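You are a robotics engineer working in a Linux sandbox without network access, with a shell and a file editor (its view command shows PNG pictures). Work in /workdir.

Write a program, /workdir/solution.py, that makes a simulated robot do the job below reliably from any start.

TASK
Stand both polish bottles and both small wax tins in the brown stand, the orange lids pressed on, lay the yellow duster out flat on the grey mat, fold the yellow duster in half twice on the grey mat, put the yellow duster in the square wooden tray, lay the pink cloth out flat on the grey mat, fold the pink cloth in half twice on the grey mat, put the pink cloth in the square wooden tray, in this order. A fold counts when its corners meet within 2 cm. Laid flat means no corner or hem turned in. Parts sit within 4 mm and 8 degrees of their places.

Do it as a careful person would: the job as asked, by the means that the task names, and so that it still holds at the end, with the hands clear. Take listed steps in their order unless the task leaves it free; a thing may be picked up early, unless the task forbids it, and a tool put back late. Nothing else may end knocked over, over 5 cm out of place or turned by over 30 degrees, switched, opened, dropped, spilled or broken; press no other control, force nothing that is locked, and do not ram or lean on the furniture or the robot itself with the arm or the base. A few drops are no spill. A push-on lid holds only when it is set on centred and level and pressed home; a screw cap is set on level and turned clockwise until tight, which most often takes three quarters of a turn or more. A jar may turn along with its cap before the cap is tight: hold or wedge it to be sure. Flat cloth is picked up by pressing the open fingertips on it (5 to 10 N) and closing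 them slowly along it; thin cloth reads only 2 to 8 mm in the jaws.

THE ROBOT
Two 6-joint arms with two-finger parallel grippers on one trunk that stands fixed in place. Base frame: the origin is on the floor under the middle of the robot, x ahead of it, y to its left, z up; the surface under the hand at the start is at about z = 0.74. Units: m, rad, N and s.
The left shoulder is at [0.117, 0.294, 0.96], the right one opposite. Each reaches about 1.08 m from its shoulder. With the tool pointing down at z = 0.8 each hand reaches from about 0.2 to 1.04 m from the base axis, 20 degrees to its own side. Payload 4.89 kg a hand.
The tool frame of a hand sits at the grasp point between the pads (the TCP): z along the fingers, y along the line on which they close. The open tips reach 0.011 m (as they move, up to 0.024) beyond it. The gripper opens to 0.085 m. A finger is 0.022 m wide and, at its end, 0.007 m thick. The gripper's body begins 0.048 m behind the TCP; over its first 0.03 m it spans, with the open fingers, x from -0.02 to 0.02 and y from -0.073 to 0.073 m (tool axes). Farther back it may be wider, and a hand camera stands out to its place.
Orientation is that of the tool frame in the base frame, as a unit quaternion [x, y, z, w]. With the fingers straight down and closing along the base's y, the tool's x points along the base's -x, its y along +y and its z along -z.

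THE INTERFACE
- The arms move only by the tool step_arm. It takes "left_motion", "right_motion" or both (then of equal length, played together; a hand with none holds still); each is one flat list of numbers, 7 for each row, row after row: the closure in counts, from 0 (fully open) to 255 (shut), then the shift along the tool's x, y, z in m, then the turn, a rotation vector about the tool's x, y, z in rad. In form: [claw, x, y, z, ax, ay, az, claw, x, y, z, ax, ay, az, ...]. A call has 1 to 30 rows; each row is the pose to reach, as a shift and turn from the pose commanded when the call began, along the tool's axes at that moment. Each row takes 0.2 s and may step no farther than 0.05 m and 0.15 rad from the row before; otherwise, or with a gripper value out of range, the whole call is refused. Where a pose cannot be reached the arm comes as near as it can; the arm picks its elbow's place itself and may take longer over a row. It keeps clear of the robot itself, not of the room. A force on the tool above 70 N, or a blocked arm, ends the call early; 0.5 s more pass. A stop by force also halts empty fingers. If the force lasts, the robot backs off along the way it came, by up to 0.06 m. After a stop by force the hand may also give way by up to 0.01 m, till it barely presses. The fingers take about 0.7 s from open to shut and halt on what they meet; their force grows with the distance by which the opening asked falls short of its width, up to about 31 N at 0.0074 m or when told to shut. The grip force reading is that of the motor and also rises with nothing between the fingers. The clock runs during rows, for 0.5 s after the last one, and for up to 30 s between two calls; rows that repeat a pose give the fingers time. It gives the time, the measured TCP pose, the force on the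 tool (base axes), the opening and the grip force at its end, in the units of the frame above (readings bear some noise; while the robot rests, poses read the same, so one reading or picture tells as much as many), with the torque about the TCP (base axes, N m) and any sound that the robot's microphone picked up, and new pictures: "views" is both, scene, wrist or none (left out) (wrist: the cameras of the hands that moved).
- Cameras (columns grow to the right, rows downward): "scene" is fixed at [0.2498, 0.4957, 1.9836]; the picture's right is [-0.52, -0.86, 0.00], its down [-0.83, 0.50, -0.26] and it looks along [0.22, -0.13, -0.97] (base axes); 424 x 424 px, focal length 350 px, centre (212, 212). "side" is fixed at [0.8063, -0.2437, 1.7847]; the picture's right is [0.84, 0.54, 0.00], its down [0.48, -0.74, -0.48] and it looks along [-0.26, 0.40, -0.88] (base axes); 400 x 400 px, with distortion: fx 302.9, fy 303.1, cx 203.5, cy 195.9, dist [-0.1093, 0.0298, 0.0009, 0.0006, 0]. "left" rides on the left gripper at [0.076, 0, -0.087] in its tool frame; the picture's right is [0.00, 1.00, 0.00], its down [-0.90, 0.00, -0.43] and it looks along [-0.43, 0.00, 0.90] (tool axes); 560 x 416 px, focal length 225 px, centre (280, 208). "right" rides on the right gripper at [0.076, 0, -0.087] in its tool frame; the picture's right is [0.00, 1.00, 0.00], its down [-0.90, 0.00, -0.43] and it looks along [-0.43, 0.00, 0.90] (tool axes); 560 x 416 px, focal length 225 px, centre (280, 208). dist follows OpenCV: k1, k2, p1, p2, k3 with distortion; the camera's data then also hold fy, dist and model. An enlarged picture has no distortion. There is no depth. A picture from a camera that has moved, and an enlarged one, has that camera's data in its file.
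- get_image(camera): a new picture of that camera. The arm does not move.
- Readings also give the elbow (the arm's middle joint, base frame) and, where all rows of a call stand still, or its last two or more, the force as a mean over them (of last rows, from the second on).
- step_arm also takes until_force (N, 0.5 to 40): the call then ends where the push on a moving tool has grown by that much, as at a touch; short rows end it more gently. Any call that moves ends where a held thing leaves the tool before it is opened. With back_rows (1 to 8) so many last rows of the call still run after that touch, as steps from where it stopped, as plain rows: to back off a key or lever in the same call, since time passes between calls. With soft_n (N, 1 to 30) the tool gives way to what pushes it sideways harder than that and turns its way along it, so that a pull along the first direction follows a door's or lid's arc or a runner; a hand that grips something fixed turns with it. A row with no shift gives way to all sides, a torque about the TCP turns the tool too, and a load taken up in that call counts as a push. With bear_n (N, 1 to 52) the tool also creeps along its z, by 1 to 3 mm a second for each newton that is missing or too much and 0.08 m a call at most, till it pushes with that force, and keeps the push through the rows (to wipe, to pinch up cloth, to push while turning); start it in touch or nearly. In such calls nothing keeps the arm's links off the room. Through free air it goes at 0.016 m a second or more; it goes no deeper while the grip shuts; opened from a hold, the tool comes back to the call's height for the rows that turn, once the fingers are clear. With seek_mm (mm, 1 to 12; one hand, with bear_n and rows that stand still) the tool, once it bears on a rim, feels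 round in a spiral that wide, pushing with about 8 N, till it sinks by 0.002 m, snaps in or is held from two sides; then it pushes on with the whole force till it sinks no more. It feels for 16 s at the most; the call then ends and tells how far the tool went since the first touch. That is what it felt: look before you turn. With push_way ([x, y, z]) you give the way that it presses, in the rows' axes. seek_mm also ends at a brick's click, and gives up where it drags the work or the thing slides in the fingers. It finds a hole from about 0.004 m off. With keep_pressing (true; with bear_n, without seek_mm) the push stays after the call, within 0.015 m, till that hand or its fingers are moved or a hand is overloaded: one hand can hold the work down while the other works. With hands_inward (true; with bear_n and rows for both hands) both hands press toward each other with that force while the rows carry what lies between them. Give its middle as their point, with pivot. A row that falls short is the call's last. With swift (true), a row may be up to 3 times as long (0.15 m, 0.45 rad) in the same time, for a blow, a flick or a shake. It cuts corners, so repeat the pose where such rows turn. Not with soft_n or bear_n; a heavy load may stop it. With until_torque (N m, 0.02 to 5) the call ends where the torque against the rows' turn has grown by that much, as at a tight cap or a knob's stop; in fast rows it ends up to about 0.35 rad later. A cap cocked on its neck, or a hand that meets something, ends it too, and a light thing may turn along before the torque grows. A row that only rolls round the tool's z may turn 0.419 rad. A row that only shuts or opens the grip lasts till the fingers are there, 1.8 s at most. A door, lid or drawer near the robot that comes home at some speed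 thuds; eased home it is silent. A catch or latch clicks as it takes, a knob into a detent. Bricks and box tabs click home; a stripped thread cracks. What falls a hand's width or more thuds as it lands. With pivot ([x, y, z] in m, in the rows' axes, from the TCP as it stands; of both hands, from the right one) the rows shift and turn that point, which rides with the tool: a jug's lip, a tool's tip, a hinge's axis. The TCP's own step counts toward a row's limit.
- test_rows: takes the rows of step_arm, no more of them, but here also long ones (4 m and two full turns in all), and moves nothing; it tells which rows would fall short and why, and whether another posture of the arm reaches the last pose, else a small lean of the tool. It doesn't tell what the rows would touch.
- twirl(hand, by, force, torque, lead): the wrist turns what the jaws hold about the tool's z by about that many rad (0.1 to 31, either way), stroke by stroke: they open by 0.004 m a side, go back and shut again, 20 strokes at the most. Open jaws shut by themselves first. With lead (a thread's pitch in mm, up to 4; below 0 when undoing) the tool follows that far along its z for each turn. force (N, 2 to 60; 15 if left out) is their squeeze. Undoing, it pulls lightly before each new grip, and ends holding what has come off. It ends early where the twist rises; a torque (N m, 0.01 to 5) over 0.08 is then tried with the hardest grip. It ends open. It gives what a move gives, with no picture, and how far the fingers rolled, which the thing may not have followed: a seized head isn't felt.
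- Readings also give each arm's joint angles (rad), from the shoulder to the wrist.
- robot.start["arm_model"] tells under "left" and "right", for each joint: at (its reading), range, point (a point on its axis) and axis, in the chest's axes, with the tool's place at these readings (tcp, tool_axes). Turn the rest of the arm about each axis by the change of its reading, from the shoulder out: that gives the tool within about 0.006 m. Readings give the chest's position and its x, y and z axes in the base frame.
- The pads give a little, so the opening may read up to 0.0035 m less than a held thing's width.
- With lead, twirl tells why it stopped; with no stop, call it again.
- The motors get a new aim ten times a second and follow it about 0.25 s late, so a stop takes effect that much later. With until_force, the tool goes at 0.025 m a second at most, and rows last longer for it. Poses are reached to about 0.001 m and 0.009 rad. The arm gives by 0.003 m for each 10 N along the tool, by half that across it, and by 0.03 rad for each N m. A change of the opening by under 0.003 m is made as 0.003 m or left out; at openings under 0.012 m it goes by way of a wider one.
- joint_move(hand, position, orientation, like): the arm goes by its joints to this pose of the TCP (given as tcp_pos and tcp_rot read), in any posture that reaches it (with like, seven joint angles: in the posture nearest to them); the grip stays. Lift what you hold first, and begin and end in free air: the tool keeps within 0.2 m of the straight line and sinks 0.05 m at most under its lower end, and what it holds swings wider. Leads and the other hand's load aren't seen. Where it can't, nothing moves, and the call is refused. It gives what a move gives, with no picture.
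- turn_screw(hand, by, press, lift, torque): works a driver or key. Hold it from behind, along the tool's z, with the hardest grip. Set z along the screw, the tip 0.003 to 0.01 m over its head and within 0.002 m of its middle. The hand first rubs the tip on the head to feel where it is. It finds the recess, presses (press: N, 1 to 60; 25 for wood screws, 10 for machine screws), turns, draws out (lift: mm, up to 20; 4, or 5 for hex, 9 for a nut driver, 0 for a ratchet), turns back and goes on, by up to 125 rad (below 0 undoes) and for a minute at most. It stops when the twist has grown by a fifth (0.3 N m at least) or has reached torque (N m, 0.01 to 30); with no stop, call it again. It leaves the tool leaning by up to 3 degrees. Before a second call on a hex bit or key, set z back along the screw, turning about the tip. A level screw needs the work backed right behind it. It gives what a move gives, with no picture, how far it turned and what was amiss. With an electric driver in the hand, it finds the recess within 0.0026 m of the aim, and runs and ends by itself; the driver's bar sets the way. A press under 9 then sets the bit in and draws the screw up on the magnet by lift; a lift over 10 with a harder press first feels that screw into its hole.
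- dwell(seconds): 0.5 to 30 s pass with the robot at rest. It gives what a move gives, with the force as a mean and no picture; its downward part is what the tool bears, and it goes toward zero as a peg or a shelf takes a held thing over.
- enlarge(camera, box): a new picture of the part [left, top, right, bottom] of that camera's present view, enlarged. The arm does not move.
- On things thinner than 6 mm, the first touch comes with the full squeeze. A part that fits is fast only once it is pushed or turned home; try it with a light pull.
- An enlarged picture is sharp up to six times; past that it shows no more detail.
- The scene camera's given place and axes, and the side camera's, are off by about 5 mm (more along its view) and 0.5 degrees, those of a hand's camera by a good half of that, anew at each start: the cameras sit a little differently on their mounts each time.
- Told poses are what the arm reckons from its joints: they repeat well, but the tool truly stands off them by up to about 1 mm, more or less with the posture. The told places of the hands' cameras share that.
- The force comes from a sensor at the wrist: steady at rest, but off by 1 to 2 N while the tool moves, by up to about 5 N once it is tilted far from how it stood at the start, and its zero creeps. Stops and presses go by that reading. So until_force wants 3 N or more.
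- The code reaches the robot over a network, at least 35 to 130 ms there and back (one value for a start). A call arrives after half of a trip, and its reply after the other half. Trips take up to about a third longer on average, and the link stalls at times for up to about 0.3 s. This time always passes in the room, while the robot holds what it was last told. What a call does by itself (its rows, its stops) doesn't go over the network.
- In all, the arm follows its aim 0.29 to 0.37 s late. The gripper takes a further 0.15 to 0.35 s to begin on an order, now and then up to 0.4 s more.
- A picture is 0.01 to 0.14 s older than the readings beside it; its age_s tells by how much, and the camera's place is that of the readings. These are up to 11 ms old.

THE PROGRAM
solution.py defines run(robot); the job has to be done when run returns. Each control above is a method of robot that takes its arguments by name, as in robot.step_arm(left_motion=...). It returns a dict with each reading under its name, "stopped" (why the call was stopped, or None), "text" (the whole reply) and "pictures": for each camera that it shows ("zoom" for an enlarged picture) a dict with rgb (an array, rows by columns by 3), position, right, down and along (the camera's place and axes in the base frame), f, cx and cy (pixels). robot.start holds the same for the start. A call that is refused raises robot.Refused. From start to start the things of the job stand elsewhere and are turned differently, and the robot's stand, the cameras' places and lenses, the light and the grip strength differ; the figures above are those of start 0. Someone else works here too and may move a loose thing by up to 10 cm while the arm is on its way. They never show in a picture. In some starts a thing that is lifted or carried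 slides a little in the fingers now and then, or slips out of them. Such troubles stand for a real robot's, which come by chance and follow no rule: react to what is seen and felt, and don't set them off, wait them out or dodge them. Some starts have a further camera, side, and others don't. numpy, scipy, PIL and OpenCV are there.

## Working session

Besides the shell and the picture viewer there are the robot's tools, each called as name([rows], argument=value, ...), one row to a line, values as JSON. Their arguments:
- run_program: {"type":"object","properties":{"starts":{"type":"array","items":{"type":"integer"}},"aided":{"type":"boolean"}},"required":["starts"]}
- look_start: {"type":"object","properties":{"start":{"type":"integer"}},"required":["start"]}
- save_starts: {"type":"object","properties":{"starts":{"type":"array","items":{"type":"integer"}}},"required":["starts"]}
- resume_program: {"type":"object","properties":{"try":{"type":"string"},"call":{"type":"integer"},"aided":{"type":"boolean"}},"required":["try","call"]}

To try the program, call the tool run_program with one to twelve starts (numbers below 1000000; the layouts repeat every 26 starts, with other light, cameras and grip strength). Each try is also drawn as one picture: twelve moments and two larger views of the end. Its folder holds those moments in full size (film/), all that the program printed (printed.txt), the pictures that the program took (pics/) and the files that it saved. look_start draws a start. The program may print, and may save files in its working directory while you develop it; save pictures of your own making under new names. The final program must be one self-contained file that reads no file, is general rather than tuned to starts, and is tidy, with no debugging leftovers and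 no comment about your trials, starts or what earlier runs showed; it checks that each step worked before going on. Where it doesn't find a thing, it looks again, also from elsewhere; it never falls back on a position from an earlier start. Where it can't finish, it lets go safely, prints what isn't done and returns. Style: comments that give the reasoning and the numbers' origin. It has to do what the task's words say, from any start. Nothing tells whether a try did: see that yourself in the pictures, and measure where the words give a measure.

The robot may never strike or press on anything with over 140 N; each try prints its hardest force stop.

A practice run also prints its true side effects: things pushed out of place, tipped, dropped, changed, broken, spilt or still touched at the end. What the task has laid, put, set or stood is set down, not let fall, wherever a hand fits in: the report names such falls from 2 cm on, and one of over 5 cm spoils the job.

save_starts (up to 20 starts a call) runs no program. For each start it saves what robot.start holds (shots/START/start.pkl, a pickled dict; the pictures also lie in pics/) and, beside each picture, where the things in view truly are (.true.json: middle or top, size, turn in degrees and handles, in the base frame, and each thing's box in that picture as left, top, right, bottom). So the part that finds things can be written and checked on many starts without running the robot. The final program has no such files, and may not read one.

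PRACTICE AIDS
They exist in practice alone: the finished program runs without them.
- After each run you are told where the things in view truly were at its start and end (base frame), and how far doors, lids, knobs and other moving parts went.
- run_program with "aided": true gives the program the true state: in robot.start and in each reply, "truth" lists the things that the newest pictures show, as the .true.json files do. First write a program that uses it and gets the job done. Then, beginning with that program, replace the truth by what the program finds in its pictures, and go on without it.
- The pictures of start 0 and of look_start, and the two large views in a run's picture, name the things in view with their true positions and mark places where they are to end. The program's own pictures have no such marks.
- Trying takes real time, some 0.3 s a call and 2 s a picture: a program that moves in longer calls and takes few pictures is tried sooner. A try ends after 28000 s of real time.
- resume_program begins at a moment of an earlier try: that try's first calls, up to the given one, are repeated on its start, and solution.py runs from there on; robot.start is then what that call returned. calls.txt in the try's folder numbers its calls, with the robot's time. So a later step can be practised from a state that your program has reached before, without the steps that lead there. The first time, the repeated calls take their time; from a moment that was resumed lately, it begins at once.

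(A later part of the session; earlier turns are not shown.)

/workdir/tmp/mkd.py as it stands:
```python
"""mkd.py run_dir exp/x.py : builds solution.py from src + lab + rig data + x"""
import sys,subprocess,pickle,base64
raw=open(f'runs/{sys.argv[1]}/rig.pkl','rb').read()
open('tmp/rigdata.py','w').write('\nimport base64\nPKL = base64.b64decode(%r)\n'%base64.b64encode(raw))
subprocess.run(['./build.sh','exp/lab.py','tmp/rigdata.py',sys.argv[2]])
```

View /workdir/tmp/m.png

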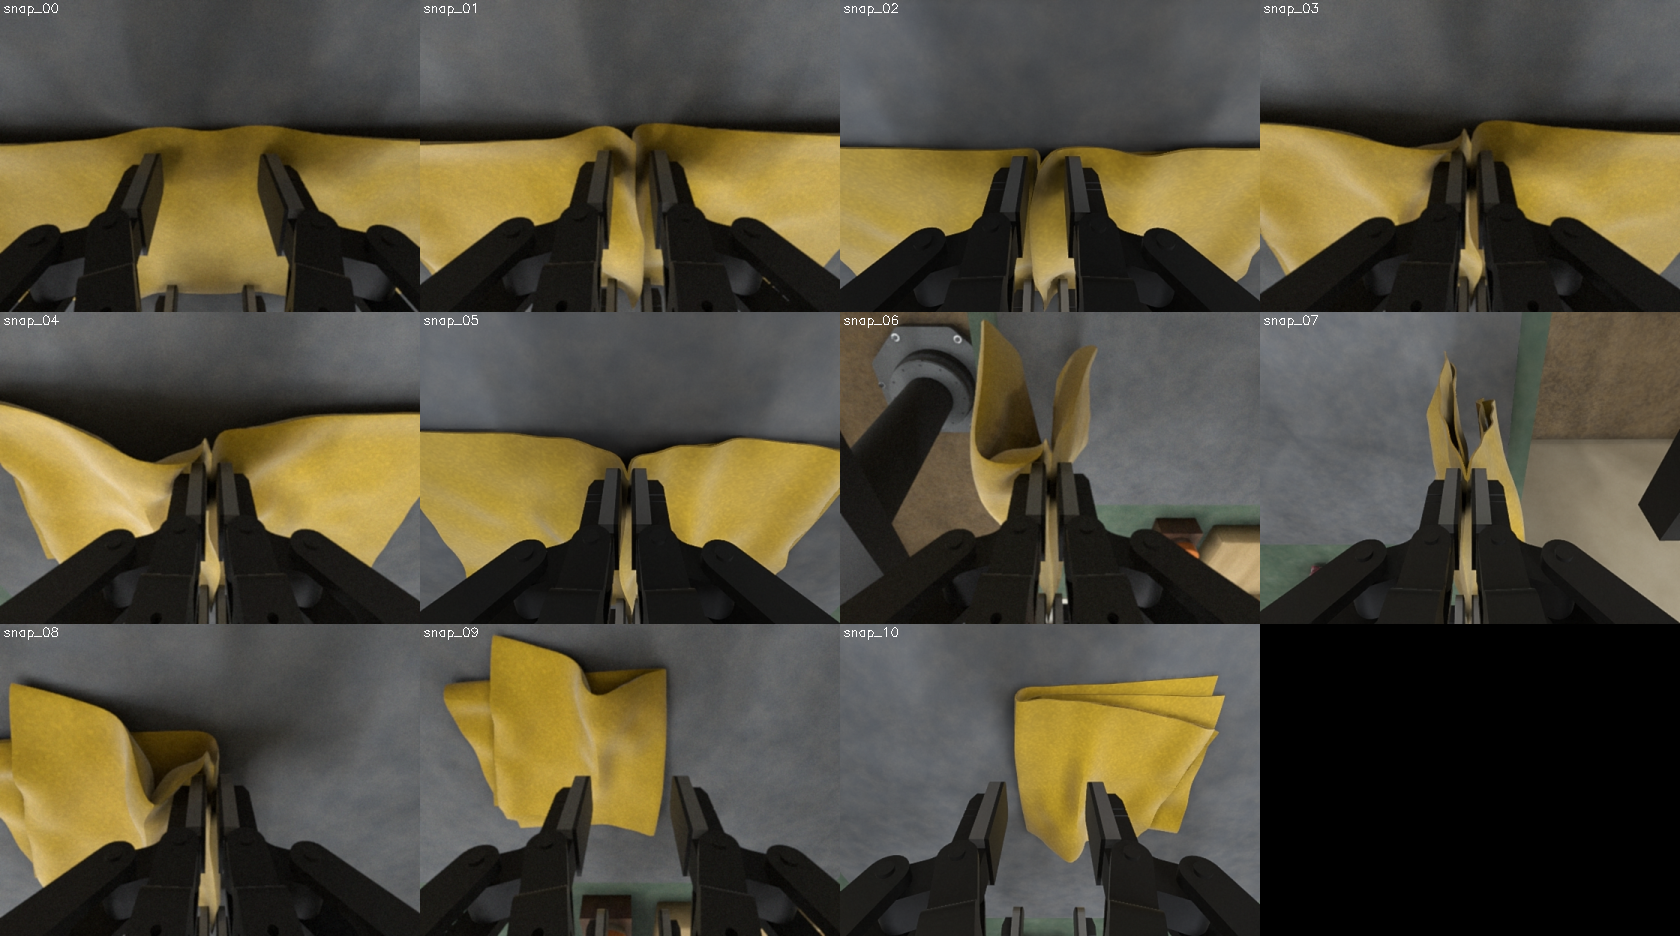

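```bash
cd /workdir && ls && wc -l src/* && cat build.sh && cat tmp/go.sh && cat exp/e7.py
```

```text
__pycache__
build.sh
exp
log.txt
old
over_p00.pkl
pics
runs
shots
solution.py
src
start0
tmp
    70 src/00_head.py
   160 src/10_arms.py
   186 src/20_camera.py
   268 src/30_rig.py
   339 src/40_parts.py
   264 src/50_scan.py
   300 src/55_hands.py
   540 src/60_cloth.py
    32 src/90_run.py
  2159 total
#!/bin/bash
# ./build.sh exp/x.py : dev build with that main;  ./build.sh dev : real main with logs;  ./build.sh final
cd /workdir
case "$1" in
 final) cat src/*.py | grep -v '# dev$' | python3 -c "
import sys,re
s=sys.stdin.read(); s=re.sub(r'\n{4,}','\n\n\n',s); print(s.rstrip())" > solution.py ;;
 dev) cat src/*.py > solution.py ;;
 *) cat src/*.py "$@" > solution.py ;;
esac
python3 -m py_compile solution.py && cp solution.py tmp/sol.py
#!/bin/bash
# go.sh exp/x.py "dict(...)"
cd /workdir; (cat $1; echo "P = $2") > tmp/x.py; python3 tmp/mkd.py ${3:-024_start29} tmp/x.py


def run(robot):
    L = Lab(robot, PKL, YELLOW, (0.575, 0.385)); rig, hands, c = L.rig, L.hands, L.c
    def truth(h=LEFT):
        im = rig.look(h, [110, 110, 450, 362]).rgb[:, :, ::-1]
        cv2.imwrite('snap_%02d.png' % L.n, im); L.n += 1
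        return np.array(next(t for t in rig.truth if t['name'] == c.fabric.name)['own_corners'])
    op, cl = np.array(P['open']), np.array(P['closed'])
    across_ = unit(cl - op); ax = -across(across_)
    gap, force = P['gap'], P['force']
    grips = [Grip(cl - P['ic'] * across_, ax, gap, force), Grip(op + P['io'] * across_, ax, gap, force)]
    H = 0.128
    plan = hands.easiest((hc, p) for hc, p in c.hangs_by_two(grips, H, dist(grips[0].xy, grips[1].xy), (0.11,)) if abs(p.turn) < 0.5)
    note(P, plan.pull, {h: q.round(3) for h, q in plan.starts.items()})
    def tell(tag, both=True):
        t = truth()
        if both: truth(RIGHT)
        mid = np.mean([hands.tips(h)[:3] for h in HANDS], axis=0)
        note('@', tag, rig.state['time'], [rig.gap(h) for h in HANDS], [rig.state[h + '_grip_force'] for h in HANDS], [round(float(hands.tips(h)[2]), 4) for h in HANDS], ((t - mid) @ np.array([[*plan.pull, 0], [*across(plan.pull), 0], [0, 0, 1]]).T * 1000).round().astype(int).tolist())
    hands.hover(plan, gap); hands.press(plan.starts, force); tell('pressed', False)
    rig.move({h: [np.r_[rig.pose(h), g] for g in np.linspace(gap, P['stop'], 7)[1:]] for h in HANDS}, bear_n=force); tell('tent')
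    rig.move({h: [np.r_[raised(rig.pose(h), P['ease']), g] for g in (P['stop'], P['stop'], 0, 0)] for h in HANDS}); tell('shut', False)
    hands.go({h: [raised(hands.tips(h), z) for z in (0.004, 0.008, 0.012, 0.025)] for h in HANDS}); tell('lifted')
    hands.go(plan.up, 0.035); tell('up')
    hands.go(plan.down, 0.03); tell('laid', False)
    rig.set_gap(HANDS, 0.036, despite_loss=True); rig.withdraw(HANDS, 0.07); tell('gone')
```

```bash
cd /workdir && cat src/55_hands*
```

```text
# ---------------------------------------------------------------------------------------------
# Moves with cloth. Their poses give the fingertips: their middle, and their lowest edge's height.
# ---------------------------------------------------------------------------------------------
TIPS = tip_reach(0.0)
LAYER = 0.0013          # what one layer of cloth adds to the reading of the jaws
EMPTY = 0.0014          # shut on nothing they read up to 1.2 mm, on a single layer 1.6 mm or more
BLADE = 0.029           # pushed at its edge, the cloth stands up in the jaws from about this far in
PLEAT = 0.016           # the jaws' opening at which a pleat has risen fully
RELEASE_Z = 0.016       # let go this high, a fingertip meets the standing hem with some leverage
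V = dict()  # dev


@dataclass
class Grip:
    """A pinch: the middle of the open jaws, and the line of closing, which points into the cloth."""
    xy: np.ndarray
    inward: np.ndarray
    gap: float
    force: float = 6.0      # with which the fingertips bear down
    tilt: float = 0.0       # the inner finger is the lower one by this angle
    pleat: bool = False     # whether it is to raise an even pleat, with both fingers on flat cloth


def edge_grip(edge, inward, depth=BLADE):
    """One finger comes down on the cloth and the other on the mat, 7 mm off the edge."""
    gap = depth + 0.007
    return Grip(edge + (depth - gap / 2) * inward, inward, gap)


def sole(poses, gap):
    """How far the lowest edge of leaning fingertips lies under their middle."""
    return np.abs(frames(poses)[:, 2, :2]) @ [0.011, gap / 2 + 0.007]


def lay_curve(length, drag):
    """(ground covered, height) for laying down a cloth that hangs this long and dragging it on.

    At first the lower edge just trails. That unrolls it, and evens out two layers while they can
    still slip: once one lies on the other they cling harder than the mat holds them.
    """
    return np.array([[0, length + 0.025], [0.2 * drag, length - 0.003], [drag, 0.9 * length],
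                     [length + 0.8 * drag, RELEASE_Z + 0.012], [length + drag + 0.005, RELEASE_Z]])


@dataclass
class Plan:
    """A move with cloth for one hand or two: from the pinches up, and then down to the release."""
    grips: dict
    starts: dict
    up: dict
    down: dict
    pull: np.ndarray        # the way that the hands go at the end
    floor: float = MAT_Z
    turn: float = 0.0       # by how much the cloth is turned on the way
    hem: bool = False       # whether a hem is held, which has to be stroked down at the end

    def leads(self, side):
        """Whether that side of the cloth, as it lies now, is to the fore on the way down."""
        return way(bearing(side) + self.turn) @ self.pull > 0

    def stroke(self, end):
        """A hem keeps the bend that it had in the jaws; the rear finger lays it over and presses it."""
        half = max(grip.gap for grip in self.grips.values()) / 2
        return [at_height(shifted(end, (half + run) * self.pull), self.floor + z)
                for run, z in ((0, RELEASE_Z - 0.003), (0.010, 0.008), (0.015, 0.004), (0.015, -0.006))]

    def whole(self):
        """All its poses, from a place over and beside the pinches on. Two hands may not get any
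        farther apart than they began, so their way down is gone through that way as well."""
        paths = {}
        for hand, start in self.starts.items():
            down = [*self.down[hand], *(self.stroke(self.down[hand][-1])[2:3] if self.hem else [])]
            paths[hand] = [*self.approach(hand), start, *self.up[hand], *down]
            if len(self.starts) == 2 and self.widening() > 0.01:
                paths[hand] += list(shifted(down[::-1], self.up[hand][-1][:2] - down[0][:2]))
        return paths

    def widening(self):
        return dist(self.down[LEFT][0][:2], self.down[RIGHT][0][:2]) - dist(self.starts[LEFT][:2], self.starts[RIGHT][:2])

    def approach(self, hand):
        outward = self.starts[hand][:2] - np.mean([q[:2] for q in self.starts.values()], axis=0)
        aside = unit(outward) * np.clip(0.13 - np.linalg.norm(outward), 0, 0.05)
        return shifted(raised(self.starts[hand], 0.11), aside), raised(self.starts[hand], 0.05)


class Hands:
    """Plans such moves and carries them out."""

    def __init__(self, rig):
        self.rig = rig
        self.chance = np.random.default_rng(0)      # varies near-equal choices, so no dead end repeats

    # ----- planning

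    def pinch_poses(self, hand, grip, turn=0.0, lean=(0, 0), slide=(0, 0)):
        """The fingertips' poses for a grip, either way round. They lean as near as they can to
        lean, but only about the line of closing, so that both tips stay on the ground."""
        neutral = heading(hand, grip.xy) - turn / 2
        first = neutral + wrap(bearing(grip.inward) - np.pi / 2 - neutral, np.pi)
        found = []
        for yaw in (first, first - np.pi * np.sign(first - neutral + 1e-9)):
            leans = way(yaw) @ lean + np.array([0, 1, -1, 2, -2, 3, -3, 4, -4, 5, -5]) * 0.11
            poses = np.array([pose(grip.xy, MAT_Z, yaw, by * way(yaw) - grip.tilt * grip.inward)
                              for by in leans if abs(by) < 0.6])
            arms = [Posture(hand, backed(q, TIPS)) for q in (poses, raised(poses, 0.05), shifted(poses, slide))]
            good = np.all([arm.in_reach() for arm in arms], axis=0)
            good &= arms[0].room(self.rig.corner, self.rig.boxes.values()) > 0.006
            found += list(poses[good][:1])
        return found

    def tool_paths(self, paths, step, gap=None):
        """Dense paths of the TCPs for waypoints of the fingertips."""
        dense = {hand: within_reach(hand, path, TIPS) for hand, path in blend(paths, step).items()}
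        for hand, path in dense.items():
            path[:, 2] += sole(path, self.rig.opening[hand] if gap is None else gap)
        return dense

    def strain(self, plan):
        """What speaks against a plan: lean, wrist roll, or no room at all."""
        dense = self.tool_paths(plan.whole(), 0.09, 0.0)
        if self.rig.clearance(dense, {hand: self.rig.park(hand) for hand in HANDS}) < 0.006:
            return np.inf
        leans = [np.linalg.norm(path[:, 4:], axis=1).max() for path in dense.values()]
        rolls = [np.abs(Posture(hand, path).roll).max() for hand, path in dense.items()]
        return sum(leans) + 2 * max(0, max(leans) - 0.5) + 0.1 * sum(rolls)

    def easiest(self, options):
        """Of (handicap, plan) pairs the plan with the least handicap and strain, or None."""
        ranked = []
        for handicap, plan in options:
            least = sum(np.linalg.norm(q[4:]) + 0.1 * max(abs(heading(hand, p) - p[3]) for p in (q, plan.down[hand][-1]))
                        for hand, q in plan.starts.items())
            handicap += 0.05 * self.chance.normal()
            ranked.append((handicap + least, handicap, plan))
        best = (np.inf, None)
        for bound, handicap, plan in sorted(ranked, key=lambda option: option[0])[:120]:
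            if bound < best[0]:
                best = min(best, (handicap + self.strain(plan), plan), key=lambda option: option[0])
        note('  plans', len(ranked), round(best[0], 2))  # dev
        return best[1]

    def slides(self, grip, slide):
        """Ways for either hand to bear on the cloth at the grip and slide along the ground."""
        for hand in HANDS:
            for start in self.pinch_poses(hand, grip, slide=slide):
                yield 0.6 * dist(self.rig.pose(hand)[:3], start[:3]), Plan(
                    {hand: grip}, {hand: start}, {hand: []}, {hand: [shifted(start, slide)]}, unit(slide))

    def hangs(self, grips, length, width, line, pull, drag, floor=MAT_Z, via=None, hem=False):
        """Ways to lift a cloth by the grips (given by hand), let it hang this long over line and
        lay it down along pull. Two hands end up abreast, width apart. The way bends toward via."""
        middle = np.mean([grip.xy for grip in grips.values()], axis=0)
        via = (middle + line) / 2 if via is None else via
        if len(grips) == 2:
            now = bearing(grips[LEFT].xy - grips[RIGHT].xy)
            turns = [wrap(bearing(then) - now) for then in (across(pull), -across(pull))
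                     if min(np.sin(now), then[1]) > -0.75]      # else the arms would cross
            turns = [turn for turn in turns if abs(turn) < 2.0]
        else:
            now, turns = 0, [wrap(bearing(pull) - bearing(sense * grip.inward)) for grip in grips.values() for sense in (1, -1)]
        pair = len(grips) - 1
        for turn, apart in itertools.product(turns, (0, 0.2, 0.35)[:1 + 2 * pair]):
            ways = [self.pinch_poses(hand, grip, turn, -apart * SIDE[hand] * way(now)) for hand, grip in grips.items()]
            for starts in itertools.product(*ways):
                plan = Plan(grips, dict(zip(grips, starts)), {}, {}, pull, floor, turn, hem)
                for hand, start in plan.starts.items():
                    yaw = start[3] + turn - wrap(start[3] + turn - bearing(across(pull)), np.pi)
                    plan.up[hand] = []
                    for t in np.linspace(0, 1, 7):
                        out = pair * SIDE[hand] * way(now + t * turn)
                        xy = (1 - t) ** 2 * middle + 2 * t * (1 - t) * via + t ** 2 * line + dist(grips[hand].xy, middle) * out
                        z = floor + (length + 0.06 if t else 0.7 * length + 0.03)
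                        plan.up[hand].append(pose(xy, z, start[3] + t * (yaw - start[3]), -apart * out))
                    plan.down[hand] = [pose(line + run * pull + width / 2 * out, floor + z, yaw, -apart * out)
                                       for run, z in lay_curve(length, drag)]
                yield 0.15 * abs(turn) + apart, plan

    # ----- acting

    def tips(self, hand):
        q = self.rig.pose(hand)
        return raised(backed(q, -TIPS), -sole(q, self.rig.opening[hand])[0])

    def go(self, paths, step=0.04, **options):
        """Moves the fingertips on from where they are. A cloth that slips out is not chased: the
        move ends as planned, over the mat, and the next look shows what has become of it."""
        paths = {hand: [self.tips(hand), *np.atleast_2d(path)] for hand, path in paths.items()}
        return self.rig.move(self.tool_paths(paths, step), step=0.049, despite_loss=True, **options)

    def hover(self, plan, gap):
        rig, hands = self.rig, list(plan.starts)
        goals = {hand: rig.park(hand) for hand in HANDS}
        goals.update({hand: within_reach(hand, plan.approach(hand)[0], TIPS) for hand in hands})
        rig.travel(goals, gap, floor=0.88)
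        self.go({hand: plan.approach(hand)[1] for hand in hands})

    def press(self, poses, force):
        """Comes down on the cloth gently and bears on it."""
        rig = self.rig
        self.go({hand: raised(q, -0.004) for hand, q in poses.items()}, 0.005, until_force=4)
        if any(self.tips(hand)[2] > MAT_Z + 0.024 for hand in poses):
            raise Trouble('the fingers have met something above the cloth')
        rig.move({hand: rig.pose(hand) for hand in poses}, hold=2, bear_n=force)

    def pinch(self, plan):
        """Presses the open fingertips down, shuts them slowly and checks the catch a little higher."""
        rig, grip = self.rig, next(iter(plan.grips.values()))
        self.hover(plan, grip.gap)
        self.press(plan.starts, grip.force)
        self.peek(plan, 'pressed')  # dev
        note('  bear', rig.state['time'], [(float(self.tips(h)[2].round(4)), float(rig.force(h)[2])) for h in plan.starts])  # dev
        gaps = np.linspace(grip.gap, PLEAT, 5)[1:] if grip.pleat else grip.gap * np.array([0.6, 0.25, 0])
        rig.move({hand: [np.r_[rig.pose(hand), gap] for gap in gaps] for hand in plan.starts}, bear_n=grip.force)
        if grip.pleat:      # it stands by now, and fingers that bore down any longer would drag it askew
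            rig.move({hand: [np.r_[raised(rig.pose(hand), 0.004), gap] for gap in (PLEAT, PLEAT, 0, 0)] for hand in plan.starts})
        self.peek(plan, 'shut')  # dev
        note('  shut', rig.state['time'], [(float(self.tips(h)[2].round(4)), float(rig.force(h)[2]), rig.gap(h)) for h, g in plan.grips.items()])  # dev
        self.go({hand: [raised(self.tips(hand), z) for z in (0.004, 0.008, 0.012, 0.025)] for hand in plan.starts})
        note('  lifted', rig.state['time'], [(rig.gap(h), rig.state[h + '_grip_force']) for h in plan.starts])  # dev
        self.peek(plan, 'lifted')  # dev
        if any(rig.gap(hand) < EMPTY for hand in plan.starts):
            self.go({hand: at_height(self.tips(hand), MAT_Z + RELEASE_Z) for hand in plan.starts})
            raise Trouble('a pinch caught nothing')

    def peek(self, plan, tag=''):  # dev
        if not V.get('peek'): return  # dev
        hand = list(plan.starts)[0]; self.rig.look(hand, [130, 100, 430, 330])  # dev
        t = next((t for t in self.rig.truth or [] if t['name'] == V.get('name')), None)  # dev
        mid = np.mean([self.tips(h)[:3] for h in plan.starts], axis=0); ax = self.rig.axes(hand)[:2, 1]; ax = unit(ax) * np.sign(unit(ax) @ (plan.pull if tag in ('up', 'laid', 'opened', 'gone') else way(bearing(plan.pull) - plan.turn)))  # dev
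        if t: note('    @', tag, ((np.array(t['own_corners']) - mid) @ np.array([[*ax, 0], [*across(ax), 0], [0, 0, 1]]).T * 1000).round().astype(int).tolist())  # dev

    def stretch(self, plan):
        """Draws the hands apart till the cloth between them is taut, and fits the way down to that."""
        self.go({hand: at_height(plan.down[hand][0], self.tips(hand)[2]) for hand in HANDS}, 0.003, until_force=3)
        line = self.tips(LEFT)[:2] - self.tips(RIGHT)[:2]
        narrower = dist(plan.down[LEFT][0][:2], plan.down[RIGHT][0][:2]) - np.linalg.norm(line) + 0.003
        note('  stretch', self.rig.state['time'], np.linalg.norm(line), narrower, [(self.rig.force(h), self.rig.gap(h)) for h in HANDS])  # dev
        for hand in HANDS:
            plan.down[hand] = shifted(plan.down[hand], -SIDE[hand] * narrower / 2 * unit(line))

    def lay_down(self, plan):
        """Lays the hanging cloth down and leaves it."""
        rig, hands = self.rig, list(plan.starts)
        self.peek(plan, 'up')  # dev
        self.go(plan.down, 0.03)
        note('  laid', rig.state['time'], [rig.gap(h) for h in hands])  # dev
        self.peek(plan, 'laid')  # dev
        rig.set_gap(hands, max(grip.gap for grip in plan.grips.values()), despite_loss=True)
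        self.peek(plan, 'opened')  # dev
        if plan.hem:
            self.go({hand: plan.stroke(self.tips(hand)) for hand in hands}, 0.005, until_force=4)
        rig.withdraw(hands, 0.09)

    def drag(self, plan):
        """Slides the cloth as it lies: the pads grip it better than the mat does."""
        (hand, grip), = plan.grips.items()
        self.hover(plan, grip.gap)
        self.press(plan.starts, grip.force)
        self.rig.move({hand: shifted(self.rig.pose(hand), plan.down[hand][0][:2] - grip.xy)},
                      step=0.01, despite_loss=True, bear_n=grip.force)
        self.rig.withdraw([hand], 0.07)

    def iron(self, plan):
        """The inner finger pins the cloth and stays put; the outer one, as the jaws open and the
        hand follows, lays back what is turned over."""
        (hand, grip), = plan.grips.items()
        self.hover(plan, grip.gap)
        self.press(plan.starts, grip.force)
        start, rows = self.rig.pose(hand), []
        for run in np.arange(0.002, dist(plan.down[hand][0][:2], grip.xy) + 0.0005, 0.002):
            gap = grip.gap + 2 * run
            rise = tip_reach(gap) - tip_reach(grip.gap) + np.sin(grip.tilt) * run
            rows.append(np.r_[backed(shifted(start, run * plan.pull), rise), gap])
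        self.rig.move({hand: rows}, despite_loss=True, bear_n=grip.force)
        self.peek(plan)  # dev
        self.rig.withdraw([hand], 0.07)

    def let_go(self, safe):
        """After trouble: brings what may hang from the hands down toward a safe place, and leaves."""
        rig = self.rig
        shut = [hand for hand in HANDS if rig.opening[hand] < 0.01 and rig.gap(hand) >= EMPTY]
        if shut and min(self.tips(hand)[2] for hand in shut) > MAT_Z + 0.04:
            to_safe = safe - np.mean([self.tips(hand)[:2] for hand in shut], axis=0)
            for share in (1, 0.5, 0):
                over = {hand: shifted(self.tips(hand), share * to_safe) for hand in shut}
                paths = {hand: [self.tips(hand), q, at_height(q, MAT_Z + 0.03)] for hand, q in over.items()}
                if rig.clearance(self.tool_paths(paths, 0.04)) > -0.005:
                    with suppress(Trouble):
                        self.go({hand: path[1:] for hand, path in paths.items()})
                    break
        for hand in HANDS:
            with suppress(Trouble):
                if rig.opening[hand] < 0.03:
                    rig.set_gap([hand], 0.04, despite_loss=True)
            with suppress(Trouble):
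                if rig.pose(hand)[2] < 0.85:
                    rig.withdraw([hand], 0.09)
```

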